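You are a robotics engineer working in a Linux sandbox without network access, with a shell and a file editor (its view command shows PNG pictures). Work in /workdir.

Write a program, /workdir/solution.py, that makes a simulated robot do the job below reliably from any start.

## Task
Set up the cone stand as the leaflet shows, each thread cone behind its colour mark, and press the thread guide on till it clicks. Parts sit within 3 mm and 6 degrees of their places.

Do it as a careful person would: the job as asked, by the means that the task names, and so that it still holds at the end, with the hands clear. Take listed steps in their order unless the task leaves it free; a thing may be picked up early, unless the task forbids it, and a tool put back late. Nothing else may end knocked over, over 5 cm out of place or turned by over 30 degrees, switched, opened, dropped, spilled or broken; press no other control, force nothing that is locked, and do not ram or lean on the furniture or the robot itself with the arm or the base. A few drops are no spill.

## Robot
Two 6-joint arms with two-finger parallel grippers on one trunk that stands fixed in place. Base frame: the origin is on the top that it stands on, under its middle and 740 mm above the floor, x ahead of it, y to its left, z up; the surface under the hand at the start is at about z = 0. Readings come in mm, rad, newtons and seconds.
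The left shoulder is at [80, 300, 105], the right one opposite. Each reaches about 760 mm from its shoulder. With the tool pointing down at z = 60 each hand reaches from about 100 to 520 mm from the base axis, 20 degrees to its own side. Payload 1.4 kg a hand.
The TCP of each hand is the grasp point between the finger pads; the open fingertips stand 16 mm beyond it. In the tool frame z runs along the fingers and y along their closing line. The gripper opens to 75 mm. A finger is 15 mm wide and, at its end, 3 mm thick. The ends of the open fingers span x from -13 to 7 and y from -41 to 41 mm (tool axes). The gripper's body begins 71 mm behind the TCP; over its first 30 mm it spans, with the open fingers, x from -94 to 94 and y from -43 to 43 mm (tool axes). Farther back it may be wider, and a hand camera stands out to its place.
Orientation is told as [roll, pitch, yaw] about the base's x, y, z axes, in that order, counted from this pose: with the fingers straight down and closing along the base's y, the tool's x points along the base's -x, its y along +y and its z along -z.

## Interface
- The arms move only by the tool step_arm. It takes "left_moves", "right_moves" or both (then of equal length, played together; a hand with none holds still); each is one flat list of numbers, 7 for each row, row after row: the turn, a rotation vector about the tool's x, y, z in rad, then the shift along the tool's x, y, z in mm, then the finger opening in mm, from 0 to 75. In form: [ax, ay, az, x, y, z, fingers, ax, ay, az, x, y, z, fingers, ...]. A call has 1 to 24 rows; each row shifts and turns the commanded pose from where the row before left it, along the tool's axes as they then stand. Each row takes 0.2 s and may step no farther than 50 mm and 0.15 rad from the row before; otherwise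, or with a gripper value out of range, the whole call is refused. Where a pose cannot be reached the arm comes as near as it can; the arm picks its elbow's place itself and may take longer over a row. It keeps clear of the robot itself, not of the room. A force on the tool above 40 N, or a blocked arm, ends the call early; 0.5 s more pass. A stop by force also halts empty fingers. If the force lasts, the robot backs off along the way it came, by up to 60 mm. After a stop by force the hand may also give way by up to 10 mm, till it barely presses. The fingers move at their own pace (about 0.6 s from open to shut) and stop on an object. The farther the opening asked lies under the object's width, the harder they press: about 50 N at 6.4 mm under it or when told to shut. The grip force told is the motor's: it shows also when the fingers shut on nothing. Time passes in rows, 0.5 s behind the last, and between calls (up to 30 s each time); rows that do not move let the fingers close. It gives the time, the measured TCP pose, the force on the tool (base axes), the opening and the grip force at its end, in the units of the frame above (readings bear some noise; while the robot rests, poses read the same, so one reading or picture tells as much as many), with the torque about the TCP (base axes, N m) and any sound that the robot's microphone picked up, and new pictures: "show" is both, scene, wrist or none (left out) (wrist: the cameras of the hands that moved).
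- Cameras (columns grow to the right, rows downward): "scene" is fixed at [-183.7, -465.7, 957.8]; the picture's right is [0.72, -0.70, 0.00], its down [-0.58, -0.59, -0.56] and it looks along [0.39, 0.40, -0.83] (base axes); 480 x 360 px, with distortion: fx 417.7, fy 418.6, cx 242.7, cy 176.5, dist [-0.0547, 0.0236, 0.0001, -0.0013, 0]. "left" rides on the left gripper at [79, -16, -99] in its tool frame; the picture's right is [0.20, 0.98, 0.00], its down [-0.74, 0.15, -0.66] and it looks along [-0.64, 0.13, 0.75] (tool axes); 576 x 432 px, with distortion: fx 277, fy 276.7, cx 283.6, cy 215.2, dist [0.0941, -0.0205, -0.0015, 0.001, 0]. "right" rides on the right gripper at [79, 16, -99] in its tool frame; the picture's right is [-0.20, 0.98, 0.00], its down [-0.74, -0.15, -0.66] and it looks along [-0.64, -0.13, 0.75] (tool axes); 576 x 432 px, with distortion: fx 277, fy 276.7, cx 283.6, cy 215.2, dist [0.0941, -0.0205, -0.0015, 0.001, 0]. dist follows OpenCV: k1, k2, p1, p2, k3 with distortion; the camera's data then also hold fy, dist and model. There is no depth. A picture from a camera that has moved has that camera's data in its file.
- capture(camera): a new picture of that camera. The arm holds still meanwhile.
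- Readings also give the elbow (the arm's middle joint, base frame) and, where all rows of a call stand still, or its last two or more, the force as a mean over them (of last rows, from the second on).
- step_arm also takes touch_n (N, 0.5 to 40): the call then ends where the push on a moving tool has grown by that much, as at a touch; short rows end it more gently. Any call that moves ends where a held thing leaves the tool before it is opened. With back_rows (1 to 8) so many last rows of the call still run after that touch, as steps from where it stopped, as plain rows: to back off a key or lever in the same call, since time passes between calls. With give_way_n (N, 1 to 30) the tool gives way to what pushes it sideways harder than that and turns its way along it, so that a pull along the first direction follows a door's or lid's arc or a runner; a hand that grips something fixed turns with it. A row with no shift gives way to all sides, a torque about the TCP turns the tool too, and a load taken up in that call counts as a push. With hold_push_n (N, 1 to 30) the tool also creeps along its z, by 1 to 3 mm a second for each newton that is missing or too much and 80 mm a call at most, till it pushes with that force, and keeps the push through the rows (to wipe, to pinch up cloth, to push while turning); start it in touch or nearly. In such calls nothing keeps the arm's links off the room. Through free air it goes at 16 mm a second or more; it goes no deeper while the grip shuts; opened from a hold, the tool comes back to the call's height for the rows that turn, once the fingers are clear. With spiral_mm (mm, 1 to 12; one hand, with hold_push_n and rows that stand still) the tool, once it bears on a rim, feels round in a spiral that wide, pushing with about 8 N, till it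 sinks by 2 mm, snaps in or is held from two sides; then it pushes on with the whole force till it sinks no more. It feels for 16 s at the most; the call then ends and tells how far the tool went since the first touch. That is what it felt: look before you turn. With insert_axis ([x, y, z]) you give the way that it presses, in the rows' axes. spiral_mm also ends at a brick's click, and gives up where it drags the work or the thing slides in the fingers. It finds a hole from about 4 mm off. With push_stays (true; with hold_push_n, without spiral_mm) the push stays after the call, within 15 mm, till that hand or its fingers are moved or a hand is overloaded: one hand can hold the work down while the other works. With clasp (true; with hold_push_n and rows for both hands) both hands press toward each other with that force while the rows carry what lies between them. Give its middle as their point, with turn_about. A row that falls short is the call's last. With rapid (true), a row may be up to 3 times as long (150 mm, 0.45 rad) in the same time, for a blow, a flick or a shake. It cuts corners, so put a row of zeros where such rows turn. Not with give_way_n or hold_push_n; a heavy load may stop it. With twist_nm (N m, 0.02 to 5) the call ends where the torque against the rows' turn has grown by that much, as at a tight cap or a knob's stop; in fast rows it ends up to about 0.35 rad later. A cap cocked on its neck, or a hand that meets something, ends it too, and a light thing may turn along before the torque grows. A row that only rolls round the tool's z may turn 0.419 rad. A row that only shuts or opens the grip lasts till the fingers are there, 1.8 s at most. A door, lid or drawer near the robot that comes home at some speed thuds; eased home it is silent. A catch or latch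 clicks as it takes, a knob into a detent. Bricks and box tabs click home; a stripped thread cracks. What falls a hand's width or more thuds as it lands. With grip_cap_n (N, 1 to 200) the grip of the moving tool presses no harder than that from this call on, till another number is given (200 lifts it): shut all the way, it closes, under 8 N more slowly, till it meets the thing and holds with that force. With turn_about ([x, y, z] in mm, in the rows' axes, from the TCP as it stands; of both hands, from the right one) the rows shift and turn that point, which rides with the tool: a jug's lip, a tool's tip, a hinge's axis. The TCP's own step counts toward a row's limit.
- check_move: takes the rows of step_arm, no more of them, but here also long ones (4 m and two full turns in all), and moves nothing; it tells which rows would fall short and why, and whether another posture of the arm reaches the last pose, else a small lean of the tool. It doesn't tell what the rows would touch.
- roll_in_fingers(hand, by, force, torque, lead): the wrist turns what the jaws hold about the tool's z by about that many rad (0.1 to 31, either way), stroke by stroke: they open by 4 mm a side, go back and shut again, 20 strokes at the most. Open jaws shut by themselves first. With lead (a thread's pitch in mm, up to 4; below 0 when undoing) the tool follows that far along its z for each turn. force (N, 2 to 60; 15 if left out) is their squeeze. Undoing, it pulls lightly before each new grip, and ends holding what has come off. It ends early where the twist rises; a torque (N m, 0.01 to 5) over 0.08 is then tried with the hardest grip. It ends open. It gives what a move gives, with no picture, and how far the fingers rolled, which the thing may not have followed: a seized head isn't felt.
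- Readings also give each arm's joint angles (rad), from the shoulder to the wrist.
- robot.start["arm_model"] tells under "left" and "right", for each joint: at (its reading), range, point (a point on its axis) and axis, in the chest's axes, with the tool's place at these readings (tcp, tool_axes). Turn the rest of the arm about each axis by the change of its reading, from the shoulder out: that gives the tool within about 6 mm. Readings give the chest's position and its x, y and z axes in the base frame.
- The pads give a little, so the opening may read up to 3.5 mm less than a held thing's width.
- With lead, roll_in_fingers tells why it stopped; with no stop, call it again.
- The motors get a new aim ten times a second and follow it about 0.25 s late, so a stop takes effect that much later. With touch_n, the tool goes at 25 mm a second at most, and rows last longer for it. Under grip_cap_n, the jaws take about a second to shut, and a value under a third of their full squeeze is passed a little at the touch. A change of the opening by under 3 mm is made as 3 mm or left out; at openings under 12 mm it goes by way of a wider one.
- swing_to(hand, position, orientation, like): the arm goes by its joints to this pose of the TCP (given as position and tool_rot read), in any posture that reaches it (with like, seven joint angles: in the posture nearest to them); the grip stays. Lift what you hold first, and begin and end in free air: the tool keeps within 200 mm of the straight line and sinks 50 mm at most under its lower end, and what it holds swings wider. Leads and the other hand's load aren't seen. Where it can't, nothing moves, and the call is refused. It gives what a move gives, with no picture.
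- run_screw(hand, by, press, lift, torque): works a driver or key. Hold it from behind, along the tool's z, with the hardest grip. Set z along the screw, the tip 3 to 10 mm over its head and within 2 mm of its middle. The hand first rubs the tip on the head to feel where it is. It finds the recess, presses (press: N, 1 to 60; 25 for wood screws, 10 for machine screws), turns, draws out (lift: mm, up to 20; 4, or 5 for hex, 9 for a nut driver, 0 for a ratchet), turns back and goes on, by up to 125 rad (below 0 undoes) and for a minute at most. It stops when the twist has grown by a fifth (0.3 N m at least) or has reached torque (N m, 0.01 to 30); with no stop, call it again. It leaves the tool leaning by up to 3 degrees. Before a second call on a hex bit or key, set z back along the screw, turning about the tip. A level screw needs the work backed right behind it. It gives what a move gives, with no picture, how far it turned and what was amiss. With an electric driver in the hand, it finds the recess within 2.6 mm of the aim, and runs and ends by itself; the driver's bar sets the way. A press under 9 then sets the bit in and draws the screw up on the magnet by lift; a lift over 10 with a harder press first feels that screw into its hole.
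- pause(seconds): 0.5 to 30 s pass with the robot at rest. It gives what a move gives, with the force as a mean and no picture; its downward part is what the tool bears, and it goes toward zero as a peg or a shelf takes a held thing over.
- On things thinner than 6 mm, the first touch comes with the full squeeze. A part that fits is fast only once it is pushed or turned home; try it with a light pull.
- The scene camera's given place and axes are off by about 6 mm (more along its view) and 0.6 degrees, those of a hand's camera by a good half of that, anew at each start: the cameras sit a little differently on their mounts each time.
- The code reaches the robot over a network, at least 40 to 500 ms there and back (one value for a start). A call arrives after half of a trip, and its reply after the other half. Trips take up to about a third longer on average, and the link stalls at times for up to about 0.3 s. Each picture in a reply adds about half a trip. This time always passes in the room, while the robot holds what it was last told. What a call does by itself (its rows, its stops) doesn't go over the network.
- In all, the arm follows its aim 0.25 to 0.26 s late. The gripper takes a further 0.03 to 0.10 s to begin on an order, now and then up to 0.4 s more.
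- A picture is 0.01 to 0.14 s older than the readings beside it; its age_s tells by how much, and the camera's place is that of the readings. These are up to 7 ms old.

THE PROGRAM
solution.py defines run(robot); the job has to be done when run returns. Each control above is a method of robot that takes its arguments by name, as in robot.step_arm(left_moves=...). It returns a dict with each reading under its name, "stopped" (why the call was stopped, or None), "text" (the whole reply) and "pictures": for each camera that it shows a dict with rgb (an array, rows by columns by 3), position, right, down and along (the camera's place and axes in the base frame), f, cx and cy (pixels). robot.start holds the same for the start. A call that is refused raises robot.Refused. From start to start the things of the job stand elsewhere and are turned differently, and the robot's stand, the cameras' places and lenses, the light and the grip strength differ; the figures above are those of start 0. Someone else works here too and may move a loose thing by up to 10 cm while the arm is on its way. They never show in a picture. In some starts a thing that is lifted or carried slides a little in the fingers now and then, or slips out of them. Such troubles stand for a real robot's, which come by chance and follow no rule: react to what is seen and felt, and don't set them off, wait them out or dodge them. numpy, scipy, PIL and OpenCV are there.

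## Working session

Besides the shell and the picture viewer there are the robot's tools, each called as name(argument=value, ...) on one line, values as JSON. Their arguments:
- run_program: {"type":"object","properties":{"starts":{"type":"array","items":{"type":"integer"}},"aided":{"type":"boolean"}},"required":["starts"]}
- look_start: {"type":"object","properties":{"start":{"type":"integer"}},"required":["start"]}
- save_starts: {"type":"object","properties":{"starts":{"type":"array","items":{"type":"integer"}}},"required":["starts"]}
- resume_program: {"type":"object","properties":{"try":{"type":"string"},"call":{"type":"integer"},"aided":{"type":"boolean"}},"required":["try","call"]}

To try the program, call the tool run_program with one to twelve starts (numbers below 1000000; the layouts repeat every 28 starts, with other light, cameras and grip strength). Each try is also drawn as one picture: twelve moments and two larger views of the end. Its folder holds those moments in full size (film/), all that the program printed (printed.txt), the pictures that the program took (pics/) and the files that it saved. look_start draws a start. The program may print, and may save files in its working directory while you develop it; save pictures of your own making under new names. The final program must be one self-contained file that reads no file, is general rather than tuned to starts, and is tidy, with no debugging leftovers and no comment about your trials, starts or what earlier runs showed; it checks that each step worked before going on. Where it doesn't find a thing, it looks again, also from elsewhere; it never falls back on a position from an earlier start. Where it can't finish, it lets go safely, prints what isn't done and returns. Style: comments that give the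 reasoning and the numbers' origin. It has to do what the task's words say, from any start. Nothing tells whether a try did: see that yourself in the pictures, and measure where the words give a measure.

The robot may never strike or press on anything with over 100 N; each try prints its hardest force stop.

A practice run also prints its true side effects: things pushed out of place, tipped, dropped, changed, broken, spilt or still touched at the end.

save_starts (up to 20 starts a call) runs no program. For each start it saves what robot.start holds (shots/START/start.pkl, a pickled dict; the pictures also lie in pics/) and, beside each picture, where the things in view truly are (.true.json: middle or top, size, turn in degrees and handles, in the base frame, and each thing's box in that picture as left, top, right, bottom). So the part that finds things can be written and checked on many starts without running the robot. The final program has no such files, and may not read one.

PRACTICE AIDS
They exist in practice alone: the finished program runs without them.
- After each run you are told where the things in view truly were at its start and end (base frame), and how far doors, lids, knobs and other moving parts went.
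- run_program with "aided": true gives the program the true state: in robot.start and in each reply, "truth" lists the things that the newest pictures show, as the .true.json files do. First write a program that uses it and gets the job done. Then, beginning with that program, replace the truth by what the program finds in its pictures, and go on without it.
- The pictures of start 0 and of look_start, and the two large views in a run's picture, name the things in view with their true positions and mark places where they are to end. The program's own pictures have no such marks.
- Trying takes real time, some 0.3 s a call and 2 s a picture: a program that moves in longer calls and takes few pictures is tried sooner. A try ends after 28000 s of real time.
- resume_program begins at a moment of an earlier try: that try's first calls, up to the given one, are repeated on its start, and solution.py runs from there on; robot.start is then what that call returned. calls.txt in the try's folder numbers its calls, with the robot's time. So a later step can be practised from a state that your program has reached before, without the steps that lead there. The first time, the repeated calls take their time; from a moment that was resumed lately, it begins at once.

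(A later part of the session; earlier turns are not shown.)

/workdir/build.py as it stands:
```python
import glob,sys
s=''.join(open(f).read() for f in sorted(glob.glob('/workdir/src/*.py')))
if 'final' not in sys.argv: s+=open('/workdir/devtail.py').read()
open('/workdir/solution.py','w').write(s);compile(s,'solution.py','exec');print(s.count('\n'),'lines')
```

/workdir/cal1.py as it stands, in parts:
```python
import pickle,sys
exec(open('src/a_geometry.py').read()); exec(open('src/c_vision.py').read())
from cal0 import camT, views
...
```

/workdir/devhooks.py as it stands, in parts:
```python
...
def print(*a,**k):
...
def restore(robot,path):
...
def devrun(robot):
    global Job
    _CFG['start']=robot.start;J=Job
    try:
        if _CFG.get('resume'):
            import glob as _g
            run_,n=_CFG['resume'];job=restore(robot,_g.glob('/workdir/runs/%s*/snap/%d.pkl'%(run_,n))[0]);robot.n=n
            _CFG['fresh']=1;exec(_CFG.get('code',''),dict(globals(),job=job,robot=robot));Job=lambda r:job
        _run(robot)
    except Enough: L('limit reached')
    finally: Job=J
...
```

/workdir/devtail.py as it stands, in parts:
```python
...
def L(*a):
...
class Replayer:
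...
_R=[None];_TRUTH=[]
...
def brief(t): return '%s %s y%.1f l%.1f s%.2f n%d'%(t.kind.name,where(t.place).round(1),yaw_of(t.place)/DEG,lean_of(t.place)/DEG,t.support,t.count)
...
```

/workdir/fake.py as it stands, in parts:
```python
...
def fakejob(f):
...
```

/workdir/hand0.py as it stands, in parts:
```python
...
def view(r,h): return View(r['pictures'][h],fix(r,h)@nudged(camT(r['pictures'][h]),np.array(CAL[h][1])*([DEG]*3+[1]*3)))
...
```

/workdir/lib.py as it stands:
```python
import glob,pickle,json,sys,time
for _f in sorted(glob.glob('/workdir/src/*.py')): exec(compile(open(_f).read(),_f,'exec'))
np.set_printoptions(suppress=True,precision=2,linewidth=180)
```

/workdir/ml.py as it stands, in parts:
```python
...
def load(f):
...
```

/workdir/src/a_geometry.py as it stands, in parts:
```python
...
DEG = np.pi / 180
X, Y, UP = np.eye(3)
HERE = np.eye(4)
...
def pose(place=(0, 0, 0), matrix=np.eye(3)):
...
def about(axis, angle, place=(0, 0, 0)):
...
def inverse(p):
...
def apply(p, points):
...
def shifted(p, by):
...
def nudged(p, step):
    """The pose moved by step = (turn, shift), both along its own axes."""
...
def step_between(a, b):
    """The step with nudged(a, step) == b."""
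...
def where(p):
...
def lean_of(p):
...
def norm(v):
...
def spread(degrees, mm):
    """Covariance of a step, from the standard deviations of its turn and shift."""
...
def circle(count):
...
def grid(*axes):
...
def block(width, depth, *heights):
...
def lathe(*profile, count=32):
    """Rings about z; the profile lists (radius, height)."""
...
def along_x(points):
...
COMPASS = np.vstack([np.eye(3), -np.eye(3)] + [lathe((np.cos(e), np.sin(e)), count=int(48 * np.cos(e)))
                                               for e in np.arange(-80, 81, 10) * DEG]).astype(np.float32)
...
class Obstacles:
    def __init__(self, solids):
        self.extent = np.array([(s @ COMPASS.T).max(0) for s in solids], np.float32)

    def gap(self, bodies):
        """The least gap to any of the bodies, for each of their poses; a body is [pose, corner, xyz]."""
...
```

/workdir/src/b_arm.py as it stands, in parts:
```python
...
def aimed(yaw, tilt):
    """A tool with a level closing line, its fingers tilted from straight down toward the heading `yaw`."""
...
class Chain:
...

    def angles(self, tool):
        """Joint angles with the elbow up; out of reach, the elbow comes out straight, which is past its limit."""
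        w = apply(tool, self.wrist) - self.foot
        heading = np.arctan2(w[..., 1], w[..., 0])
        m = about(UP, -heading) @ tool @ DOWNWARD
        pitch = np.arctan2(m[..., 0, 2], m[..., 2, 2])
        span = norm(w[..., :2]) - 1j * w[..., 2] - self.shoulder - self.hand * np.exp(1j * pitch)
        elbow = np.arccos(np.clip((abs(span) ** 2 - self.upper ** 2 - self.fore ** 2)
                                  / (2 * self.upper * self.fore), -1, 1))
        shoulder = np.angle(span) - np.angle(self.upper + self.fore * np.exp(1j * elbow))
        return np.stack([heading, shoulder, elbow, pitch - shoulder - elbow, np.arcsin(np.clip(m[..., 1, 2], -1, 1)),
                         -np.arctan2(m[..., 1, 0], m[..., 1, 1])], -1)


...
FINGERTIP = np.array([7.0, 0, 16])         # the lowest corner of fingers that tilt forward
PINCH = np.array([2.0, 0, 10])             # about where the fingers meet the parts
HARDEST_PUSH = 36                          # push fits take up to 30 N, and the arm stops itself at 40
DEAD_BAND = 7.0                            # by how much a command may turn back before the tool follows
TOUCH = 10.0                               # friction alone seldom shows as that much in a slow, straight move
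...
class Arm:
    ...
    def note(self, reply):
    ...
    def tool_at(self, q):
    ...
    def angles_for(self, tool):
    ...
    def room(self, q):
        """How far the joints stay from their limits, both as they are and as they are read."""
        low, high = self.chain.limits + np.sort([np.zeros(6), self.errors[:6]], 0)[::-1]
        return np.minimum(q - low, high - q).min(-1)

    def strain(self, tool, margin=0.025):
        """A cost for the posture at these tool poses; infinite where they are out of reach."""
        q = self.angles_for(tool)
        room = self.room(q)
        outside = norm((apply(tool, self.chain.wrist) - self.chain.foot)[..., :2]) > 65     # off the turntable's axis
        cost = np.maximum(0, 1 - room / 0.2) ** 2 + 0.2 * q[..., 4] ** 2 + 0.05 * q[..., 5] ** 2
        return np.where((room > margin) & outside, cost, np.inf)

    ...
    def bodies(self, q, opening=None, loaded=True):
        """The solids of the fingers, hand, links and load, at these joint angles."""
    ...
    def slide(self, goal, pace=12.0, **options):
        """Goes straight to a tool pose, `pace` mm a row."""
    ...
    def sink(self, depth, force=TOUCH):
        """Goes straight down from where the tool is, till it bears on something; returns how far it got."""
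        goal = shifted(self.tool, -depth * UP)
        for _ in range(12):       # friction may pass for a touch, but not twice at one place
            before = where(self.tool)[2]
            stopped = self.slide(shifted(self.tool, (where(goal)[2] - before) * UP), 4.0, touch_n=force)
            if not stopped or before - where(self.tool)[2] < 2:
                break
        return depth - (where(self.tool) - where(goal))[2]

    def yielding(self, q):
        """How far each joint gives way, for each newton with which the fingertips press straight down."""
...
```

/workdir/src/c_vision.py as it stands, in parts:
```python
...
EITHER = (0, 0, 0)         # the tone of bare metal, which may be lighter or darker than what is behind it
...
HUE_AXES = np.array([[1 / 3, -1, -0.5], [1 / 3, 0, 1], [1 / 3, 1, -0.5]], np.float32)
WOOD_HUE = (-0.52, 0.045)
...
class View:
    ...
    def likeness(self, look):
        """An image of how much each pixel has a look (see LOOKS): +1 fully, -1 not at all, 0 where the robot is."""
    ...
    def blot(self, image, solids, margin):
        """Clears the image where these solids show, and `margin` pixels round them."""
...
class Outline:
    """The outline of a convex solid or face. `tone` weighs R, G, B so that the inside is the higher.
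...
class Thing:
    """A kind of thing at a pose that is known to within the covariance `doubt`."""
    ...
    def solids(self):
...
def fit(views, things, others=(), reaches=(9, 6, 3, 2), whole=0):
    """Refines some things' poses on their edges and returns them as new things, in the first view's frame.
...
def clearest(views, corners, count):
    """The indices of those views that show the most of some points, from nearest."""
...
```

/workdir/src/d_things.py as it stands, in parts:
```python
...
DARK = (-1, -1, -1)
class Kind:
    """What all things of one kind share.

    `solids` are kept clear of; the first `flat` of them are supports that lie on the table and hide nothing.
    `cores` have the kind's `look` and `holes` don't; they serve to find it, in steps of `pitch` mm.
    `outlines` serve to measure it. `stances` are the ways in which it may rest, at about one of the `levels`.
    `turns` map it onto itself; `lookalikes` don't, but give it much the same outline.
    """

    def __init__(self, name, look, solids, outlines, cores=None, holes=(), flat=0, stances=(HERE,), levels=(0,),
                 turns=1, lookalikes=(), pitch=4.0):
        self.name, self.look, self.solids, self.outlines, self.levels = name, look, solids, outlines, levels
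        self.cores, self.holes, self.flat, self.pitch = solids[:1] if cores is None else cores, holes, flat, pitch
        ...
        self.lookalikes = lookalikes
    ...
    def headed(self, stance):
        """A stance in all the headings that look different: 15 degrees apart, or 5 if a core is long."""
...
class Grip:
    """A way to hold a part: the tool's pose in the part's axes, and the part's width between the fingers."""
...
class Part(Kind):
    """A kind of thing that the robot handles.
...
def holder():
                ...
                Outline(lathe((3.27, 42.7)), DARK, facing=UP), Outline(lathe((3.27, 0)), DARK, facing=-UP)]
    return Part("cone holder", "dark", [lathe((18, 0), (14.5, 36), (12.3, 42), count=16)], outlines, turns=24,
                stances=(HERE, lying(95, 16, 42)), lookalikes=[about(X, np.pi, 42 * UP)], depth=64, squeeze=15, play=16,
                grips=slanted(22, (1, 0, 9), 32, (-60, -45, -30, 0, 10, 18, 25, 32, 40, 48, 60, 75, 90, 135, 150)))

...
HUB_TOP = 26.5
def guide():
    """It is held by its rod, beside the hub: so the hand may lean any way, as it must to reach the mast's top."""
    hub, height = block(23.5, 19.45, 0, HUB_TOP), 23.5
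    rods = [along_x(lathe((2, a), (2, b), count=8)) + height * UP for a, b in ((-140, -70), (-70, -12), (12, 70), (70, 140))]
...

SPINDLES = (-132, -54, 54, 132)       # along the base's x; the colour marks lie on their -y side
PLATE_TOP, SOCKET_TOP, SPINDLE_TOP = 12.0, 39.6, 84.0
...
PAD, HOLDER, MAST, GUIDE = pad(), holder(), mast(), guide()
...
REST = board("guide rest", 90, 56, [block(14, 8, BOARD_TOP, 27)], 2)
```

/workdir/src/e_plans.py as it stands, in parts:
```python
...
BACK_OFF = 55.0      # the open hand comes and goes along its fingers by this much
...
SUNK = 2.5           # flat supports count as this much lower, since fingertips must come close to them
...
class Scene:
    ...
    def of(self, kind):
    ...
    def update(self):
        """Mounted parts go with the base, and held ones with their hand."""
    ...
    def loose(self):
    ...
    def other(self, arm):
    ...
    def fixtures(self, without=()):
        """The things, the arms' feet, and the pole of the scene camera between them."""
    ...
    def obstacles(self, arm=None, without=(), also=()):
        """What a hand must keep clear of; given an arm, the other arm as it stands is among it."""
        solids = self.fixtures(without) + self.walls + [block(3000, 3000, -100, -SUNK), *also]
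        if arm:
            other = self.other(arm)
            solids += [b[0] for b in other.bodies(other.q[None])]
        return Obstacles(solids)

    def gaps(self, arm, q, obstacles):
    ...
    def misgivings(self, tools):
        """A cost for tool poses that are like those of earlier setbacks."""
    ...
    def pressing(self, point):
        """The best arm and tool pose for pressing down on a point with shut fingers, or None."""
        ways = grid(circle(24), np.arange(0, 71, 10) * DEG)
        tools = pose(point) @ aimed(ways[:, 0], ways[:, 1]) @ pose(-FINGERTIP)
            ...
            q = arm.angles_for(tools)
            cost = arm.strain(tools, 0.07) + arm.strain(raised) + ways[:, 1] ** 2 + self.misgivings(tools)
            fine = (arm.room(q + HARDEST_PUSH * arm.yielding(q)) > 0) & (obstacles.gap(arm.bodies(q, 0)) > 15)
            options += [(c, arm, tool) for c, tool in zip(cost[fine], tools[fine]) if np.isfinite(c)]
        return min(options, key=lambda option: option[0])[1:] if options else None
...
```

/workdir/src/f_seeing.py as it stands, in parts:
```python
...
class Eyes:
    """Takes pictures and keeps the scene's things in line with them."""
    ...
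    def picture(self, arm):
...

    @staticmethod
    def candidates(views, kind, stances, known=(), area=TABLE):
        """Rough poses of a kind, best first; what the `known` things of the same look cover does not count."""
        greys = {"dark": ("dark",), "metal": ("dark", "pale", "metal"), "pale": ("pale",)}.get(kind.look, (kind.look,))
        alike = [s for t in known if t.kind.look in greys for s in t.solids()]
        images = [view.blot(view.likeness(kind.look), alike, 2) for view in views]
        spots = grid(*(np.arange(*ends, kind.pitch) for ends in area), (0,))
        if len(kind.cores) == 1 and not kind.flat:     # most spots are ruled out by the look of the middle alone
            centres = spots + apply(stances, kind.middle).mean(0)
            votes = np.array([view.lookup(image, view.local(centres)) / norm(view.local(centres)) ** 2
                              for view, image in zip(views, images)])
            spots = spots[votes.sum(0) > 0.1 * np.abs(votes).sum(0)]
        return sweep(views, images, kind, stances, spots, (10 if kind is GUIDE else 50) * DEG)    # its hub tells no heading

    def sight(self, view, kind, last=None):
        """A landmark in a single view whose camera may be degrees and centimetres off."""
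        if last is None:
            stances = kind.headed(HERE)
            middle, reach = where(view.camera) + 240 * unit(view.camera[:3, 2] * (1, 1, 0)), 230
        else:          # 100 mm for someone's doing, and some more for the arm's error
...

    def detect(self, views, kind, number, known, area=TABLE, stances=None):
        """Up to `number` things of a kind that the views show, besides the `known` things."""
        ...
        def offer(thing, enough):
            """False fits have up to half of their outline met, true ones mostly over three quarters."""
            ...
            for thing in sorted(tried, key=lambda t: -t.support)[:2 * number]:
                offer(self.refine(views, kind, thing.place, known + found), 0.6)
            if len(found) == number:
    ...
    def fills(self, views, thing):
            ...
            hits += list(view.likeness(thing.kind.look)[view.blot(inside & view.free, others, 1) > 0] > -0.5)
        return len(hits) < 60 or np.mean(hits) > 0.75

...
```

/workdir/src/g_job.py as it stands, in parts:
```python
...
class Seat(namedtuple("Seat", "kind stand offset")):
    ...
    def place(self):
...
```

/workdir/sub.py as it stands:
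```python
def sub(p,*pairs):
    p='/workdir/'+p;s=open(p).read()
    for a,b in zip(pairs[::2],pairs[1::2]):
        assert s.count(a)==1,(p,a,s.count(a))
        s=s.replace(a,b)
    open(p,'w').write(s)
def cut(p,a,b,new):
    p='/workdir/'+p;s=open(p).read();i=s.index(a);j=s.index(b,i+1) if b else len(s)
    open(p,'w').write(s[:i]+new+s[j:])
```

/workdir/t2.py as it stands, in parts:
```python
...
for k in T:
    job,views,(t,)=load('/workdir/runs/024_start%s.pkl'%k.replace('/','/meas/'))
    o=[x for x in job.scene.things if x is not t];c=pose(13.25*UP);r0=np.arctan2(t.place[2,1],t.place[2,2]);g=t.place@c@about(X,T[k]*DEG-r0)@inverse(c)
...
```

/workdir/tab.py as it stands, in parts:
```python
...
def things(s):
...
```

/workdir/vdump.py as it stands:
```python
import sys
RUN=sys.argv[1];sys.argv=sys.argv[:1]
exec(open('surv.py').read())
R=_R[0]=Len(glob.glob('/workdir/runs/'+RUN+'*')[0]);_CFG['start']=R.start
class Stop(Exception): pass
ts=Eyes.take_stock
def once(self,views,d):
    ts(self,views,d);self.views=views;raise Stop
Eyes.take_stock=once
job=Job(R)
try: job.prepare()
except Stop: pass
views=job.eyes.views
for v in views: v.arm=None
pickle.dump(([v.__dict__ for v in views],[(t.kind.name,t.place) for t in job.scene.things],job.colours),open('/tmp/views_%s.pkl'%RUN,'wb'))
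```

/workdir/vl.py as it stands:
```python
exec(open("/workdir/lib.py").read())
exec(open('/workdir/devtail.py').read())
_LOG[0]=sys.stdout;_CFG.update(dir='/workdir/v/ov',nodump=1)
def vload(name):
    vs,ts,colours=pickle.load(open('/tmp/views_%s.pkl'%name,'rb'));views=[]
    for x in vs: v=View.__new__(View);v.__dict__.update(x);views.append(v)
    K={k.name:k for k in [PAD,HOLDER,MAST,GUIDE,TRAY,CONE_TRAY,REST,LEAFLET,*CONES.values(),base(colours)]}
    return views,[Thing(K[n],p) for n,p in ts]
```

View /workdir/v/a.png

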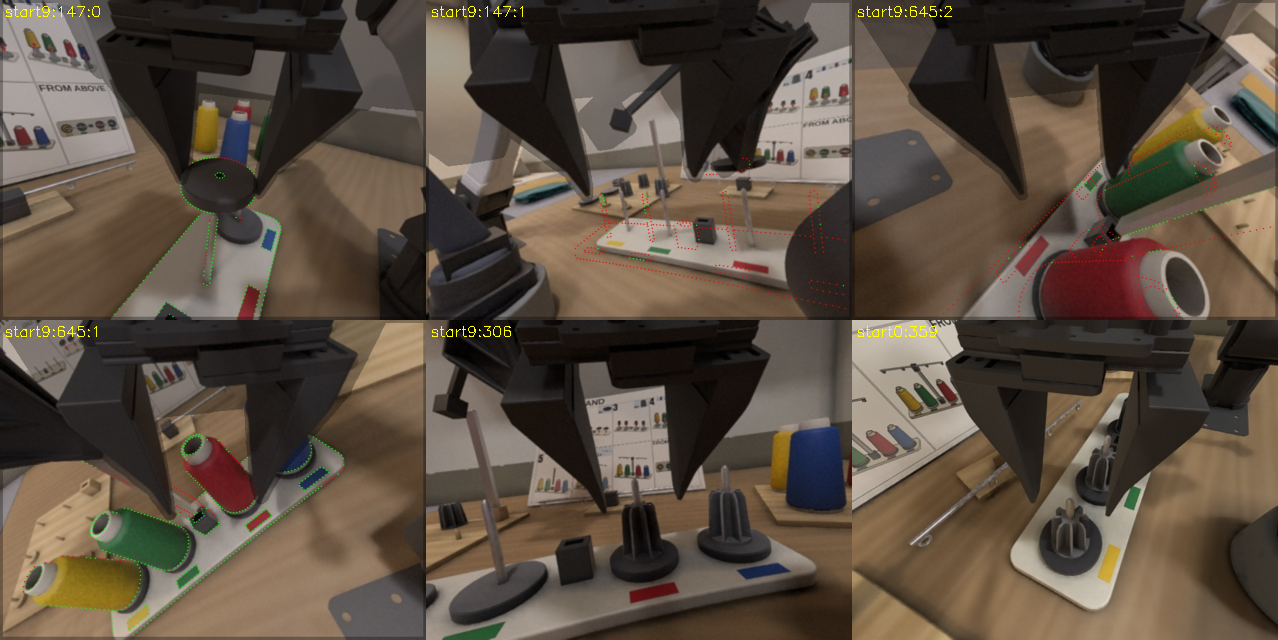

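```bash
cd /workdir; python3 - <<'E'
import pickle,numpy as np
f=open('runs/024_start9/calls.pkl','rb')
try:
  while 1:
    n,m,k,d=pickle.load(f)
    if n in (146,147,144,145,642,643,644) and m=='step_arm': print(n,list(k)[0],np.degrees(d['right_joint angles']).round(),d['right_position'],d['text'][:0])
except EOFError: pass
E
cat > t.py <<'E'
exec(open('ml.py').read())
# picture after each holder's release
for d in sorted(glob.glob('/workdir/runs/024_*')):
  snaps=sorted(int(f.split('/')[-1][:-4]) for f in glob.glob(d+'/snap/*'));R=Replayer(d);_R[0]=R;prev=0;out=[]
  want={'/workdir/runs/024_start9':[306],'/workdir/runs/024_start0':[359]}.get(d,[])
  for n in snaps:
    s=pickle.load(open(d+'/snap/%d.pkl'%n,'rb'));hs=[k for k,(nm,p,seat) in enumerate(s['things']) if nm=='cone holder' and seat is not None]
    new=[k for k in hs if round(s['things'][k][2][0,3]) not in (prev or [])];prev=[round(s['things'][k][2][0,3]) for k in hs]
    if not new: continue
    job=restore(R,d+'/snap/%d.pkl'%n);m=n
    if want and 0<n-want[0]<30: m=want[0]
    i=[c[0] for c in R.calls].index(m)
    if R.calls[i][1]!='capture': continue
    side=R.calls[i][2]['camera'];arm=job.arms[side=='right']
    class Rb:
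        def capture(s,camera): return R.load(i)
    arm.note(R.calls[i-1][3]);job.scene.other(arm).note(R.calls[i-1][3]);job.eyes.robot=Rb();arm.mount_support=1;view=job.eyes.picture(arm);thing=job.scene.things[new[0]]
    others = [s for t in job.scene.loose() if t not in (thing, job.scene.stand) for s in t.solids()]
    inside = cv2.erode(1 - view.blot(np.ones_like(view.free), thing.solids()[:1], 1), np.ones((7, 7), np.uint8));mask=view.blot(inside & view.free, others, 1) > 0
    hues=cv2.GaussianBlur(np.log(view.rgb + 8) @ HUE_AXES, (0, 0), 1.0);sample = hues[::3, ::3][view.free[::3, ::3] > 0];wood = sample[(np.abs(sample[:, 1:] - WOOD_HUE) < (0.25, 0.12)).all(1)]
    h=hues[mask]-np.median(wood,0)
    if mask.sum(): L(d[-7:],m,mask.sum(),'%.2f'%(view.likeness('dark')[mask]>-.5).mean(),*[(100*np.percentile(h[:,k],(10,50,90))).round().astype(int) for k in range(3)])
E
python3 t.py | awk '$4<0.97'
```

```text
144 right_moves [ 94. -79.   0. 107.  73. 101.  26.] [68.3, -248.1, 313.6] 
145 right_moves [124. -45.   0. 128.  80. 132.  74.] [57.8, -152.4, 162.3] 
643 right_moves [ 68. -62.   0. 125.  74.  92. -23.] [121.2, -205.2, 192.4] 
644 right_moves [106. -36.   0. 140.  62. 120. -50.] [128.7, -136.5, 116.1] 
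_start0 359 239 0.68 [-67 -13   9] [10 27 36] [-5 -2 -1]
start15 253 2059 0.91 [-155 -109  -42] [22 28 34] [-12  -7  -4]
start15 362 1170 0.94 [-71 -44 -14] [19 33 43] [-6 -4 -2]
start22 457 58 0.90 [-15  -4  12] [15 30 42] [-5 -4 -2]
_start4 361 695 0.91 [-49 -15  -4] [15 42 50] [-7 -6 -3]
_start5 341 1446 0.95 [-91 -56 -15] [21 32 43] [-8 -6 -4]
_start5 374 685 0.89 [-166 -104  -48] [25 35 45] [-8 -6 -5]
_start5 406 1509 0.96 [-136  -97  -45] [20 33 44] [-8 -6 -4]
_start6 364 1008 0.96 [-89 -55  -3] [22 34 40] [-6 -4 -3]
_start6 421 535 0.95 [-97 -60 -27] [20 31 43] [-5 -4 -2]
_start7 251 676 0.89 [-94 -65 -24] [12 32 40] [-6 -5 -3]
_start9 306 1903 0.72 [-176 -129  -56] [17 26 34] [-11  -7  -4]
_start9 365 689 0.90 [-71 -49  -8] [16 27 34] [-5 -4 -2]
```

```bash
cd /workdir; cat pr.py | head -30; cat > t.py <<'E'
exec(open('fake.py').read())
for d in ('0','5','7','10','11','15','22'):
    f=max(glob.glob('/workdir/runs/024_start%s/snap/*.pkl'%d),key=lambda f:int(f.split('/')[-1][:-4]));job=fakejob(f);sc=job.scene;sc.update()
    point=apply(sc.of(GUIDE)[0].place,HUB_TOP*UP);L(d,f[-7:],point.round())
    ways = grid(circle(24), np.arange(-20, 71, 5) * DEG)
    tools = pose(point) @ aimed(ways[:, 0], ways[:, 1]) @ pose(-FINGERTIP)
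    raised, obstacles = shifted(tools, BACK_OFF * UP), sc.obstacles(without=sc.of(GUIDE) + sc.of(MAST))
    for arm in sc.arms:
        q=arm.angles_for(tools);y=arm.yielding(q);off=norm(where(arm.tool_at(q+30*y))-where(tools));ang=norm(step_between(tools,arm.tool_at(q+30*y))[:,:3])/DEG
        ok=np.isfinite(arm.strain(tools,.07));ok2=ok&np.isfinite(arm.strain(raised));ok3=ok2&(arm.room(q+30*y)>0);ok4=ok3&(obstacles.gap(arm.bodies(q, 0)) > 15)
        L('  ',arm.side,ok.sum(),ok2.sum(),ok3.sum(),ok4.sum(),(ok4&(arm.room(q+36*y)>0)).sum())
        for k in sorted(np.nonzero(ok4)[0],key=lambda k:off[k])[:2]: L('       yaw,tilt',(ways[k]/DEG).round(),'off %.0f ang %.0f'%(off[k],ang[k]),'q',(q[k]/DEG).round(),'30N',(30*y[k]/DEG).round(),'strain %.2f'%arm.strain(tools[k],.07))
E
python3 t.py
```

```text
exec(open('lib.py').read())
for g in sorted(glob.glob('/workdir/runs/'+sys.argv[1]+'*/calls.pkl')):
  f=open(g,'rb');C=[]
  try:
    while 1: C.append(pickle.load(f))
  except EOFError: pass
  for i,(n,m,k,d) in enumerate(C):
    if m=='step_arm' and ('snap' in str(d.get('heard','')) or 'blocked' in str(d['stopped'])):
        h='left' if 'left_moves' in k else 'right';j=i;P=HERE;lv=0
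        while len(C[j][2].get(h+'_moves',[]))==21 and 'touch_n' not in C[j][2]: j-=1;lv+=3
        for c in C[j+1:i+1]:
            for r in np.reshape(c[2][h+'_moves'],(-1,7)): P=nudged(P,r[:6])
        s=step_between(HERE,P)
        print(g.split('/')[-2],n,h[0],np.round(d[h+'_position']),np.degrees(d[h+'_tool_rot']).round(0),'level',lv,'cmd %.0f mm %.0f deg'%(norm(s[3:]),norm(s[:3])/DEG),'F',d[h+'_force'],'prev',C[i-1][3][h+'_force'][2],d.get('heard') or 'BLOCKED')
0 590.pkl [175. -71. 219.]
   left 77 56 56 37 37
       yaw,tilt [240.  45.] off 116 ang 30 q [-59. -81.  61.  -7.  39.  51.] 30N [ -0.   8.   7.  13. -12.  -0.] strain 0.13
       yaw,tilt [270.  35.] off 120 ang 32 q [-68. -83.  61. -11.  14.  18.] 30N [-0.  8.  7. 17. -3. -0.] strain 0.02
   right 71 54 54 46 35
       yaw,tilt [45. 30.] off 86 ang 25 q [  65. -106.   81.   -3.    9.   18.] 30N [ 0.  5.  7. 14. -3. -0.] strain 0.01
       yaw,tilt [75. 30.] off 87 ang 26 q [  59. -106.   81.   -4.   -9.  -14.] 30N [ 0.  5.  7. 14.  2. -0.] strain 0.01
5 623.pkl [280. -92. 219.]
   left 66 47 47 47 47
       yaw,tilt [345.  50.] off 146 ang 36 q [-72. -71.  52. -14. -40. -45.] 30N [-0.  9.  7. 17. 13.  0.] strain 0.13
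       yaw,tilt [255.  50.] off 148 ang 36 q [-49. -72.  54. -16.  39.  43.] 30N [ -0.   9.   7.  17. -13.   0.] strain 0.12
   right 78 56 56 56 56
       yaw,tilt [60. 30.] off 92 ang 27 q [ 40. -96.  73.  -5. -10. -17.] 30N [ 0.  6.  7. 14.  2. -0.] strain 0.01
       yaw,tilt [30. 30.] off 93 ang 27 q [ 45. -96.  73.  -6.   7.  14.] 30N [ 0.  6.  7. 14. -2. -0.] strain 0.01
7 560.pkl [ 278. -192.  219.]
   left 36 22 22 22 22
       yaw,tilt [345.  70.] off 197 ang 42 q [-81. -59.  48. -37. -58. -38.] 30N [-0. 11.  8. 20. 16.  0.] strain 0.23
       yaw,tilt [330.  60.] off 210 ang 46 q [-76. -63.  50. -36. -38. -28.] 30N [-0. 11.  8. 26. 11.  0.] strain 0.10
   right 70 47 47 47 34
       yaw,tilt [15. 30.] off 87 ang 26 q [  28. -108.   82.   -3.    6.   11.] 30N [ 0.  5.  7. 14. -2. -0.] strain 0.00
       yaw,tilt [30. 30.] off 88 ang 26 q [  24. -108.   83.   -4.   -3.   -5.] 30N [ 0.  5.  7. 14.  1. -0.] strain 0.00
10 553.pkl [ 297. -155.  218.]
   left 44 28 28 28 28
       yaw,tilt [255.  60.] off 188 ang 42 q [-50. -65.  52. -32.  46.  35.] 30N [ -0.  10.   8.  22. -13.  -0.] strain 0.15
       yaw,tilt [345.  65.] off 189 ang 42 q [-76. -65.  55. -34. -52. -39.] 30N [-0. 10.  8. 21. 15. -0.] strain 0.19
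   right 71 55 55 55 51
       yaw,tilt [15. 30.] off 89 ang 26 q [  34. -100.   77.   -4.    9.   17.] 30N [ 0.  6.  7. 14. -2.  0.] strain 0.01
       yaw,tilt [45. 30.] off 90 ang 26 q [  28. -101.   77.   -5.   -9.  -14.] 30N [ 0.  6.  7. 14.  2.  0.] strain 0.01
11 655.pkl [ 243. -167.  217.]
   left 48 32 32 31 31
       yaw,tilt [345.  65.] off 175 ang 39 q [-83. -63.  49. -24. -56. -48.] 30N [-0. 10.  7. 17. 18.  0.] strain 0.23
       yaw,tilt [240.  65.] off 175 ang 39 q [-53. -64.  52. -28.  58.  44.] 30N [ -0.  10.   8.  18. -17.   0.] strain 0.23
   right 61 46 41 41 24
       yaw,tilt [75. 50.] off 99 ang 29 q [  11. -118.   95.   -4.  -44.  -53.] 30N [ 0.  4.  7. 14. 15.  0.] strain 0.16
       yaw,tilt [ 0. 45.] off 99 ang 29 q [  55. -118.   92.   -4.   35.   46.] 30N [  0.   4.   7.  15. -11.   0.] strain 0.11
15 578.pkl [ 279. -169.  218.]
   left 43 29 29 29 29
       yaw,tilt [240.  70.] off 181 ang 39 q [-48. -60.  49. -30.  64.  46.] 30N [ -0.  10.   7.  17. -19.  -0.] strain 0.28
       yaw,tilt [345.  65.] off 185 ang 41 q [-79. -62.  50. -30. -54. -42.] 30N [-0. 10.  8. 19. 16. -0.] strain 0.20
   right 71 53 53 53 43
       yaw,tilt [15. 30.] off 87 ang 26 q [  33. -105.   81.   -3.    8.   16.] 30N [ 0.  5.  7. 14. -2.  0.] strain 0.01
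       yaw,tilt [45. 30.] off 87 ang 26 q [  27. -105.   81.   -4.  -10.  -16.] 30N [ 0.  5.  7. 14.  2.  0.] strain 0.01
22 669.pkl [ 303. -180.  218.]
   left 36 22 22 22 22
       yaw,tilt [345.  70.] off 203 ang 44 q [-77. -62.  55. -43. -56. -34.] 30N [-0. 11.  8. 22. 15.  0.] strain 0.21
       yaw,tilt [255.  65.] off 207 ang 45 q [-50. -63.  54. -42.  48.  30.] 30N [ -0.  11.   8.  24. -12.   0.] strain 0.16
   right 67 50 50 50 39
       yaw,tilt [30. 30.] off 92 ang 27 q [  26. -103.   80.   -6.   -2.   -4.] 30N [-0.  5.  7. 14.  1.  0.] strain 0.00
       yaw,tilt [ 0. 35.] off 98 ang 28 q [  34. -105.   83.   -7.   19.   29.] 30N [-0.  5.  7. 15. -5.  0.] strain 0.03
```

```bash
cd /workdir; python3 - <<'E'
import json,glob
for s in (0,1,2,3,4,6,11):
    for f in glob.glob('shots/%d/**/*scene.true.json'%s,recursive=True)+glob.glob('pics/*start%d_*scene.true.json'%s):
        d=json.load(open(f))
        for t in (d if isinstance(d,list) else d.get('things',d)):
            if 'guide' in t['name']: print(s,{k:v for k,v in t.items() if k!='box'})
E
cat > t1.py <<'E'
exec(open('ml.py').read())
T={'6/602':-90,'6/609':90,'6/644':90,'6/671':90,'6/721':90,'11/540':-90,'11/567':-90,'11/574':-90,'11/582':-90,'11/586':-90,'11/595':90,'4/607':0,'4/665':-90,'4/717':-90,'4/745':-90,'4/753':-90,'11/601':0,'11/621':0,'11/615':0}
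D={k:load('/workdir/runs/024_start%s.pkl'%k.replace('/','/meas/')) for k in T}
keep=GUIDE.outlines[1].keep
for H,h,rad,gr in eval(sys.argv[1]):
  GUIDE.outlines[:]=[Outline(block(23.5,19.45,0,H),DARK,greyer=1.5),Outline(along_x(lathe((rad, -140), (rad, 140), count=12)) + h * UP,EITHER,1,keep,greyer=gr)]
  out=[];ss=[];rs=np.random.default_rng(0)
  for k,(job,views,ts) in D.items():
    t=ts[-1];o=[x for x in job.scene.things if x is not t];held=job.carrier;c=pose((23.5 if held else 13.25)*UP);r0=np.arctan2(t.place[2,1],t.place[2,2]);g=t.place@c@about(X,T[k]*DEG-r0)@inverse(c)
    s=max(fit(views,[Thing(GUIDE,nudged(g,rs.normal(size=6)*(.04,.03,.04,2,2,2)),spread(5,6))],o,(14,10,7,5,3,2,2),2)[0].support for j in range(6))
    out.append('%2.0f'%(100*s));ss.append(s)
  sys.stdout.write('%s %s %s %s  %s %.1f\n'%(H,h,rad,gr,' '.join(out),100*np.mean(ss)))
E
(python3 t1.py "[(H,h,2.2,3) for H in (26,26.5) for h in (20.5,21,21.5,22)]" > g1.txt &  python3 t1.py "[(H,h,2.2,3) for H in (27,27.5) for h in (20.5,21,21.5,22)]" > g2.txt; wait); cat g1.txt g2.txt
```

```text
0 {'name': 'thread guide', 'centre': [285.0, -15.0, 22.0], 'size': [280.0, 20.0, 27.0], 'yaw': 83.0, 'tilt': 0, 'foot_top_z': [8.0, 35.0]}
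1 {'name': 'thread guide', 'centre': [435.0, -150.0, 22.0], 'size': [280.0, 20.0, 27.0], 'yaw': -99.0, 'tilt': 0, 'foot_top_z': [9.0, 36.0]}
2 {'name': 'thread guide', 'centre': [429.0, -129.0, 22.0], 'size': [280.0, 20.0, 27.0], 'yaw': -88.0, 'tilt': 0, 'foot_top_z': [9.0, 36.0]}
3 {'name': 'thread guide', 'centre': [410.0, -69.0, 22.0], 'size': [280.0, 20.0, 27.0], 'yaw': -88.0, 'tilt': 0, 'foot_top_z': [8.0, 35.0]}
4 {'name': 'thread guide', 'centre': [398.0, -95.0, 21.0], 'size': [280.0, 20.0, 27.0], 'yaw': -109.0, 'tilt': 7, 'foot_top_z': [-10.0, 51.0]}
6 {'name': 'thread guide', 'centre': [339.0, -189.0, 10.0], 'size': [280.0, 20.0, 27.0], 'yaw': 92.0, 'tilt': 90, 'foot_top_z': [0.0, 20.0]}
6 {'name': 'guide rest', 'centre': [388.0, -191.0, 14.0], 'size': [90.0, 56.0, 27.0], 'yaw': -97.0, 'tilt': 0, 'foot_top_z': [0.0, 27.0]}
11 {'name': 'thread guide', 'centre': [326.0, -141.0, 10.0], 'size': [280.0, 20.0, 27.0], 'yaw': 91.0, 'tilt': 90, 'foot_top_z': [0.0, 20.0]}
11 {'name': 'guide rest', 'centre': [379.0, -165.0, 14.0], 'size': [90.0, 56.0, 27.0], 'yaw': -91.0, 'tilt': 0, 'foot_top_z': [0.0, 27.0]}
26 20.5 2.2 3  80 76 78 86 74 90 92 85 81 76 73 73 87 73 89 81 79 93 76 81.1
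26 21 2.2 3  85 86 77 85 85 90 91 84 86 86 76 82 90 69 95 91 83 88 77 84.4
26 21.5 2.2 3  88 84 81 99 94 80 92 87 90 91 78 88 91 70 81 91 77 92 81 86.1
26 22 2.2 3  80 83 82 100 94 68 88 82 84 76 80 92 91 64 73 89 84 89 77 83.0
26.5 20.5 2.2 3  78 74 84 79 74 78 83 79 79 72 81 74 87 72 81 85 74 80 70 78.1
26.5 21 2.2 3  81 86 72 86 81 89 89 83 82 82 84 74 88 75 92 90 88 83 82 83.5
26.5 21.5 2.2 3  87 86 82 92 91 91 93 84 86 86 80 83 91 70 85 94 86 87 85 86.3
26.5 22 2.2 3  82 84 78 99 94 80 93 83 84 79 78 92 91 71 77 89 85 90 84 84.9
27 20.5 2.2 3  70 62 79 79 74 77 84 75 77 66 70 75 83 70 76 79 89 77 69 75.4
27 21 2.2 3  72 69 80 82 80 81 88 81 80 73 78 78 89 73 85 85 82 80 74 79.5
27 21.5 2.2 3  79 75 68 87 85 88 94 82 85 85 78 75 89 73 91 93 90 78 83 83.0
27 22 2.2 3  84 83 78 99 90 83 92 82 83 83 82 83 91 74 82 89 88 87 84 85.2
27.5 20.5 2.2 3  70 62 57 82 75 74 74 66 73 65 68 78 77 71 78 76 73 76 68 71.7
27.5 21 2.2 3  76 67 65 82 81 74 84 74 81 65 71 75 80 70 83 83 81 71 70 75.5
27.5 21.5 2.2 3  73 67 65 85 85 80 87 82 83 78 74 75 87 72 86 84 81 70 76 78.4
27.5 22 2.2 3  82 72 62 93 86 83 94 84 82 77 73 79 90 75 84 79 84 79 82 81.0
```

```bash
cd /workdir; cat > e.py <<'E'
from sub import *
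# --- arm
sub('src/b_arm.py',
'''    def angles(self, tool):
        """Joint angles with the elbow up''','''    def outreach(self, q):
        """How far out the wrist is from the turntable's axis."""
        links = np.exp(1j * np.cumsum(q[..., 1:4], -1)) @ (self.upper, self.fore, self.hand)
        return (self.shoulder + links).real

    def angles(self, tool):
        """Joint angles with the elbow up''',
'''        """How far the joints stay from their limits, both as they are and as they are read."""
        low, high = self.chain.limits + np.sort([np.zeros(6), self.errors[:6]], 0)[::-1]
        return np.minimum(q - low, high - q).min(-1)
''','''        """How far the joints stay from their limits, both as they are and as they are read.

        A wrist within 55 mm of the turntable's axis counts as a limit: past it, the arm may come out turned about.
        """
        low, high = self.chain.limits + np.sort([np.zeros(6), self.errors[:6]], 0)[::-1]
        return np.minimum(np.minimum(q - low, high - q).min(-1), (self.chain.outreach(q) - 55) / self.chain.fore)
''',
'''        outside = norm((apply(tool, self.chain.wrist) - self.chain.foot)[..., :2]) > 65     # off the turntable's axis
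''','',
'np.where((room > margin) & outside, cost, np.inf)','np.where(room > margin, cost, np.inf)',
'''        for _ in range(12):       # friction may pass for a touch, but not twice at one place
            before = where(self.tool)[2]
            stopped = self.slide(shifted(self.tool, (where(goal)[2] - before) * UP), 4.0, touch_n=force)
            if not stopped or before - where(self.tool)[2] < 2:
                break
''','''        for _ in range(12):       # friction may hold the tool back or pass for a touch, but not twice at one place
            before = where(self.tool)[2]
            self.slide(shifted(self.tool, (where(goal)[2] - before) * UP), 4.0, touch_n=force)
            if before - where(self.tool)[2] < 2 or where(self.tool)[2] < where(goal)[2] + 4:
                break
''',
'''HARDEST_PUSH = 36                          # push fits take up to 30 N, and the arm stops itself at 40
''','''FIRM_PUSH, HARDEST_PUSH = 30, 36           # push fits take up to 30 N, and the arm stops itself at 40
''')
sub('src/a_geometry.py',
'''    def __init__(self, solids):
        self.extent = np.array([(s @ COMPASS.T).max(0) for s in solids], np.float32)
''','''    """Convex solids; those in `grown` count as 20 mm larger all round."""

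    def __init__(self, solids, grown=()):
        self.extent = np.array([(s @ COMPASS.T).max(0) for s in (*solids, *grown)], np.float32)
        self.extent[len(solids):] += 20
''')
sub('src/e_plans.py',
'''        """What a hand must keep clear of; given an arm, the other arm as it stands is among it."""
        solids = self.fixtures(without) + self.walls + [block(3000, 3000, -100, -SUNK), *also]
        if arm:
            other = self.other(arm)
            solids += [b[0] for b in other.bodies(other.q[None])]
        return Obstacles(solids)
''','''        """What a hand must keep clear of. Given an arm, the other arm is among it, as it stands and as in `also`.

        The robot's own guard wants a wider berth between its arms than their shapes do.
        """
        limbs = [b[0] for b in self.other(arm).bodies(self.other(arm).q[None])] if arm else []
        return Obstacles(self.fixtures(without) + self.walls + [block(3000, 3000, -100, -SUNK)], [*limbs, *also])
''',
'''        """The best arm and tool pose for pressing down on a point with shut fingers, or None."""
        ways = grid(circle(24), np.arange(0, 71, 10) * DEG)''','''        """The arm and tool pose that give way least when pressing down on a point with shut fingers, or None."""
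        ways = grid(circle(24), np.arange(0, 71, 5) * DEG)''',
'''            cost = arm.strain(tools, 0.07) + arm.strain(raised) + ways[:, 1] ** 2 + self.misgivings(tools)
            fine = (arm.room(q + HARDEST_PUSH * arm.yielding(q)) > 0) & (obstacles.gap(arm.bodies(q, 0)) > 15)
''','''            pressed = q + (FIRM_PUSH + 2) * arm.yielding(q)
            cost = arm.strain(tools, 0.07) + arm.strain(raised) + self.misgivings(tools)
            cost += norm(where(arm.tool_at(pressed)) - where(tools)) / 50
            fine = (arm.room(pressed) > 0) & (obstacles.gap(arm.bodies(q, 0)) > 15)
''')
cut('src/d_things.py','    hub, height = block(23.5','SPINDLES = (','''    hub, height = block(23.5, 19.45, 0, HUB_TOP), 21.6
    rods = [along_x(lathe((2, a), (2, b), count=8)) + height * UP for a, b in ((-140, -70), (-70, -12), (12, 70), (70, 140))]
    eyelets = [block(12, 3, 9, 20) + u * X for u in SPINDLES]
    rod = along_x(lathe((2.2, -140), (2.2, 140), count=12)) + height * UP
    outlines = [Outline(hub, DARK, greyer=1.5), Outline(rod, EITHER, keep=lambda p, eye: np.abs(p[:, 0]) > 16, greyer=3)]
    grips = [Grip((25, 0, height), about(X, lean * DEG) @ aimed(0, tilt * DEG), (1, 0, 10), 4,
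                  max(0, abs(lean) - 45) / 30 + tilt / 100)
             for lean in (-90, -75, -60, -48, -36, -24, -12, 0, 12, 24, 36, 48, 60, 75, 90) for tilt in (0, 16, 30)]
    rolls = about(X, circle(4), HUB_TOP / 2 * UP) @ pose(-HUB_TOP / 2 * UP)      # only the rod's place tells them apart
    return Part("thread guide", "dark", [hub] + rods + eyelets, outlines, turns=2, pitch=3.0, grips=grips, depth=18,
                squeeze=50, play=12, stances=(HERE, shifted(rolls[1], -3.5 * UP), rolls[2]), lookalikes=rolls[1:])


''')
sub('src/d_things.py','depth=64, squeeze=15, play=16','depth=64, squeeze=30, play=16')
sub('src/f_seeing.py','np.mean(hits) > 0.75','np.mean(hits) > 0.55')
E
python3 e.py; grep -n "FIRM_PUSH" src/*; python3 build.py; for s in 6 11; do (python3 vdump.py 024_start$s | cut -c1-400 | grep -o 'guide \[[^;]*;\|^stock.*' > g$s.txt &) ; done; sleep 75; cat g6.txt g11.txt
```

```text
src/b_arm.py:93:FIRM_PUSH, HARDEST_PUSH = 30, 36           # push fits take up to 30 N, and the arm stops itself at 40
src/e_plans.py:171:            pressed = q + (FIRM_PUSH + 2) * arm.yielding(q)
2040 lines
```

```bash
cd /workdir; sleep 30; cat g6.txt g11.txt; ps aux | grep vdump | head -3; ls -la /tmp/views*
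```

```text
stock #57 16 views 12s missing []
agent     6817  0.0  0.0   4320  2688 ?        S    15:09   0:00 grep vdump
-rw-r--r-- 1 agent agent 61477751 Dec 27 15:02 /tmp/views_024_start12.pkl
-rw-r--r-- 1 agent agent 51771588 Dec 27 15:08 /tmp/views_024_start6.pkl
```

```bash
cd /workdir; sleep 20; cat g11.txt; cat > t.py <<'E'
exec(open('vl.py').read())
for s in sys.argv[1:]:
  views,ts=vload('024_start'+s);E=Eyes.__new__(Eyes);ts=[t for t in ts if t.kind not in (GUIDE,REST)]
  for st in GUIDE.stances[:2]:
    t0=time.time()
    for g in islice(E.candidates(views,GUIDE,shifted(GUIDE.headed(st),5*UP),ts),5):
      chosen=[views[k] for k in clearest(views, apply(g, np.vstack(GUIDE.cores)), 3)]
      out=[fit(chosen,[Thing(GUIDE,g@tw,spread(10,6))],ts,(10,10,7,4,3,2))[0] for tw in (HERE,*GUIDE.lookalikes)]
      L(s,apply(g,GUIDE.middle).round(),'%.0f'%(np.arctan2(g[1,0],g[0,0])/DEG),*['| %.2f %d r%.0f z%.0f'%(t.support,t.count,np.arctan2(t.place[2,1],t.place[2,2])/DEG,apply(t.place,GUIDE.middle)[2]) for t in out])
    L('  %.1fs'%(time.time()-t0))
E
python3 t.py 6 11 12
```

```text
stock #59 16 views 25s missing ['cone holder']
6 [ 333. -189.   18.] 90 | 0.66 219 r-10 z14 | 0.43 138 r74 z21 | 0.88 275 r-178 z14 | 0.94 311 r-89 z11
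6 [ 333. -189.   18.] 60 | 0.24 71 r5 z16 | 0.24 72 r93 z13 | 0.21 58 r169 z16 | 0.20 59 r-80 z16
6 [ 333. -189.   18.] 15 | 0.24 60 r2 z9 | 0.22 55 r97 z14 | 0.22 50 r177 z12 | 0.21 63 r-75 z21
6 [ 333. -192.   18.] 120 | 0.22 74 r11 z16 | 0.22 76 r83 z18 | 0.19 60 r175 z17 | 0.18 60 r-85 z19
6 [ 330. -189.   18.] 75 | 0.23 72 r6 z17 | 0.27 83 r91 z14 | 0.23 73 r-177 z15 | 0.22 70 r-102 z14
  7.0s
6 [ 336. -192.   15.] 90 | 0.46 144 r81 z15 | 0.87 273 r-177 z13 | 0.94 308 r-89 z11 | 0.50 164 r-10 z18
6 [ 336. -189.   15.] 165 | 0.22 55 r96 z13 | 0.19 44 r175 z13 | 0.22 64 r-78 z19 | 0.24 61 r21 z12
6 [ 336. -192.   15.] 180 | 0.24 59 r98 z14 | 0.24 60 r178 z12 | 0.27 77 r-82 z15 | 0.20 52 r-3 z12
6 [ 336. -192.   15.] 105 | 0.39 125 r84 z12 | 0.27 83 r170 z14 | 0.26 88 r-85 z16 | 0.32 106 r8 z13
6 [ 336. -192.   15.] 0 | 0.26 74 r82 z15 | 0.20 51 r-179 z12 | 0.25 62 r-101 z13 | 0.21 56 r4 z12
  11.9s
11 [ 324. -138.   18.] 105 | 0.30 95 r2 z17 | 0.34 96 r91 z17 | 0.29 79 r-174 z19 | 0.29 92 r-89 z17
11 [303.  60.  18.] 120 | 0.28 86 r-1 z20 | 0.27 76 r85 z16 | 0.28 81 r-179 z20 | 0.27 79 r-95 z15
11 [306.  63.  18.] 165 | 0.30 60 r-3 z14 | 0.26 52 r95 z15 | 0.31 57 r-176 z16 | 0.30 62 r-77 z12
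11 [303.  60.  18.] 60 | 0.26 67 r8 z14 | 0.28 69 r90 z15 | 0.24 61 r178 z18 | 0.25 66 r-90 z19
11 [306.  63.  18.] 150 | 0.26 64 r-2 z19 | 0.25 59 r78 z19 | 0.27 54 r-177 z19 | 0.28 59 r-89 z16
  7.8s
11 [ 324. -138.   15.] 90 | 0.42 122 r125 z4 | 0.84 276 r-158 z13 | 0.92 308 r-90 z11 | 0.83 271 r-13 z8
11 [ 324. -138.   15.] -90 | 0.92 308 r90 z11 | 0.87 283 r156 z13 | 0.42 123 r-125 z3 | 0.83 271 r13 z8
11 [ 324. -138.   15.] 75 | 0.24 81 r92 z16 | 0.28 86 r-177 z12 | 0.26 88 r-77 z13 | 0.27 90 r7 z11
11 [ 324. -138.   15.] 180 | 0.23 69 r89 z16 | 0.24 64 r-168 z13 | 0.28 82 r-88 z13 | 0.25 73 r-10 z14
11 [ 324. -138.   15.] 0 | 0.30 86 r89 z14 | 0.21 55 r168 z13 | 0.24 73 r-95 z17 | 0.26 76 r14 z11
  12.5s
12 [ 414. -213.   18.] 105 | 0.26 67 r4 z21 | 0.30 77 r80 z23 | 0.35 89 r-176 z21 | 0.28 77 r-90 z18
12 [ 414. -213.   18.] 90 | 0.95 247 r2 z22 | 0.81 207 r91 z24 | 0.80 189 r149 z25 | 0.32 83 r-69 z22
12 [ 414. -213.   18.] 75 | 0.31 79 r13 z20 | 0.28 70 r79 z19 | 0.38 87 r175 z21 | 0.34 87 r-90 z20
12 [357.   6.  18.] 60 | 0.18 53 r0 z21 | 0.21 60 r95 z16 | 0.22 58 r-174 z13 | 0.23 67 r-93 z16
12 [ 414. -213.   18.] 60 | 0.29 74 r7 z20 | 0.27 63 r94 z18 | 0.28 68 r-172 z22 | 0.30 78 r-93 z22
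  6.5s
12 [360.   6.  15.] -30 | 0.27 51 r85 z14 | 0.29 48 r176 z16 | 0.20 39 r-89 z17 | 0.29 61 r-13 z17
12 [360.   6.  15.] -45 | 0.22 51 r95 z14 | 0.25 55 r172 z16 | 0.28 69 r-88 z13 | 0.27 68 r-9 z19
12 [360.   6.  15.] 150 | 0.26 49 r90 z16 | 0.26 43 r-175 z16 | 0.29 55 r-85 z14 | 0.27 56 r12 z18
12 [360.   6.  15.] 135 | 0.30 73 r88 z11 | 0.24 54 r-172 z16 | 0.24 55 r-95 z14 | 0.31 78 r9 z19
12 [360.   3.  15.] 165 | 0.31 53 r96 z15 | 0.33 55 r-174 z13 | 0.28 56 r-90 z9 | 0.35 64 r3 z7
  8.2s
```

```bash
cd /workdir; cat > e.py <<'E'
from sub import *
cut('src/f_seeing.py','    @staticmethod\n    def refine','    def detect','''    @staticmethod
    def refine(views, kind, guess, others, leaning=False):
        """Fits one thing in the views that show it best; if that looks promising, its lookalikes are tried as well.

        A part may also be `leaning` on a tray's edge, by more than a fit finds from an upright guess.
        """
        doubt = spread(10, 6) if isinstance(kind, Part) else spread((0.2, 0.2, 4), (8, 8, 0.7))
        if kind is MAST and lean_of(guess) < 10 * DEG:      # it mirrors the wood, but it stands only in a socket
            doubt = spread(0.7, 2)
        chosen = [views[k] for k in clearest(views, apply(guess, np.vstack(kind.cores)), 3)] or views[-1:]
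        leans = pose(kind.middle) @ about(lathe((1, 0), count=6), 20 * DEG) @ pose(-kind.middle)
        found = []
        for twist, handicap in [(HERE, 0), *kind.lookalikes, *((lean, 0.08) for lean in leans if leaning)]:
            if not found or found[0][1].support > 0.38:
                thing, = fit(chosen, [Thing(kind, guess @ twist, doubt)], others, reaches=(10, 10, 7, 4, 3, 2))
                found.append((thing.support - handicap, thing))
        return max(found, key=lambda pair: pair[0])[1]

''')
sub('src/f_seeing.py','offer(self.refine(views, kind, thing.place, known + found), 0.6)','offer(self.refine(views, kind, thing.place, known + found, kind.round), 0.6)')
sub('src/d_things.py','lookalikes=[about(X, np.pi, 42 * UP)]','lookalikes=[(about(X, np.pi, 42 * UP), 0.1)]',
'lookalikes=rolls[1:])','\n                lookalikes=[(roll, 0.02) for roll in rolls[1:]])',
"`turns` map it onto itself; `lookalikes` don't, but give it much the same outline.","`turns` map it onto itself. `lookalikes` don't, but give it much the same outline; each comes with the share of\n    its outline by which it must fit better, to make up for being less likely.")
sub('src/d_things.py','rolls[2]), \n','rolls[2]),\n')
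E
python3 e.py; python3 build.py; cat > t.py <<'E'
exec(open('vl.py').read())
for s in sys.argv[1:]:
  views,ts=vload('024_start'+s);E=Eyes.__new__(Eyes);ts=[t for t in ts if t.kind not in (GUIDE,REST,HOLDER)]
  for kind,n in ((HOLDER,4),(GUIDE,1)):
    t0=time.time();out=E.detect(views,kind,n,ts);ts+=out
    L(s,'%.1fs'%(time.time()-t0),*[brief(t)+'\n' for t in out])
E
python3 t.py 6 11 12; grep -m1 -A1 '^stock' runs/024_start11/dev.log | grep -o 'holder[^;]*;\|missing.*'; grep -A1 '^stock' runs/024_start11/dev.log | head -8 | tail -1| grep -o 'holder[^;]*;'
```

```text
2049 lines
6 1.7s cone holder [280.5 200.6   6.3] y0.0 l0.8 s0.91 n102
 cone holder [293.8 126.4   6.4] y-0.0 l1.2 s0.92 n106
 cone holder [356.2 213.3   6.1] y-0.0 l1.1 s0.90 n94
 cone holder [422.4 294.4   0.2] y-0.0 l2.0 s0.94 n86

6 6.0s thread guide [ 351.1 -189.3   10.9] y91.9 l88.9 s0.94 n311

11 2.9s cone holder [281.6 179.8   6.6] y0.0 l0.6 s0.93 n107
 cone holder [344.1 161.1   5.9] y0.0 l0.6 s0.92 n101
 cone holder [405.2 162.6   2.9] y-0.2 l16.1 s0.82 n87
 cone holder [309.9  63.4   4.1] y1.8 l18.7 s0.82 n90

11 5.5s thread guide [ 337.8 -136.    13.6] y91.0 l89.8 s0.92 n262

12 5.0s cone holder [347.5 121.8   7.4] y0.0 l1.0 s0.90 n101
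 cone holder [575.6 140.   -1.7] y-0.0 l2.5 s0.72 n39
 cone holder [442.9   0.6   5.5] y-0.3 l15.8 s0.75 n63
 cone holder [364.7   8.4   7.4] y0.8 l23.1 s0.76 n83

12 4.4s thread guide [ 410.4 -211.3    8.6] y88.4 l2.4 s0.95 n247

missing ['cone holder']
holder [281 180  28] l1 s0.93;
holder [344 161  27] l1 s0.92;
holder [411 163  23] l16 s0.81;
```

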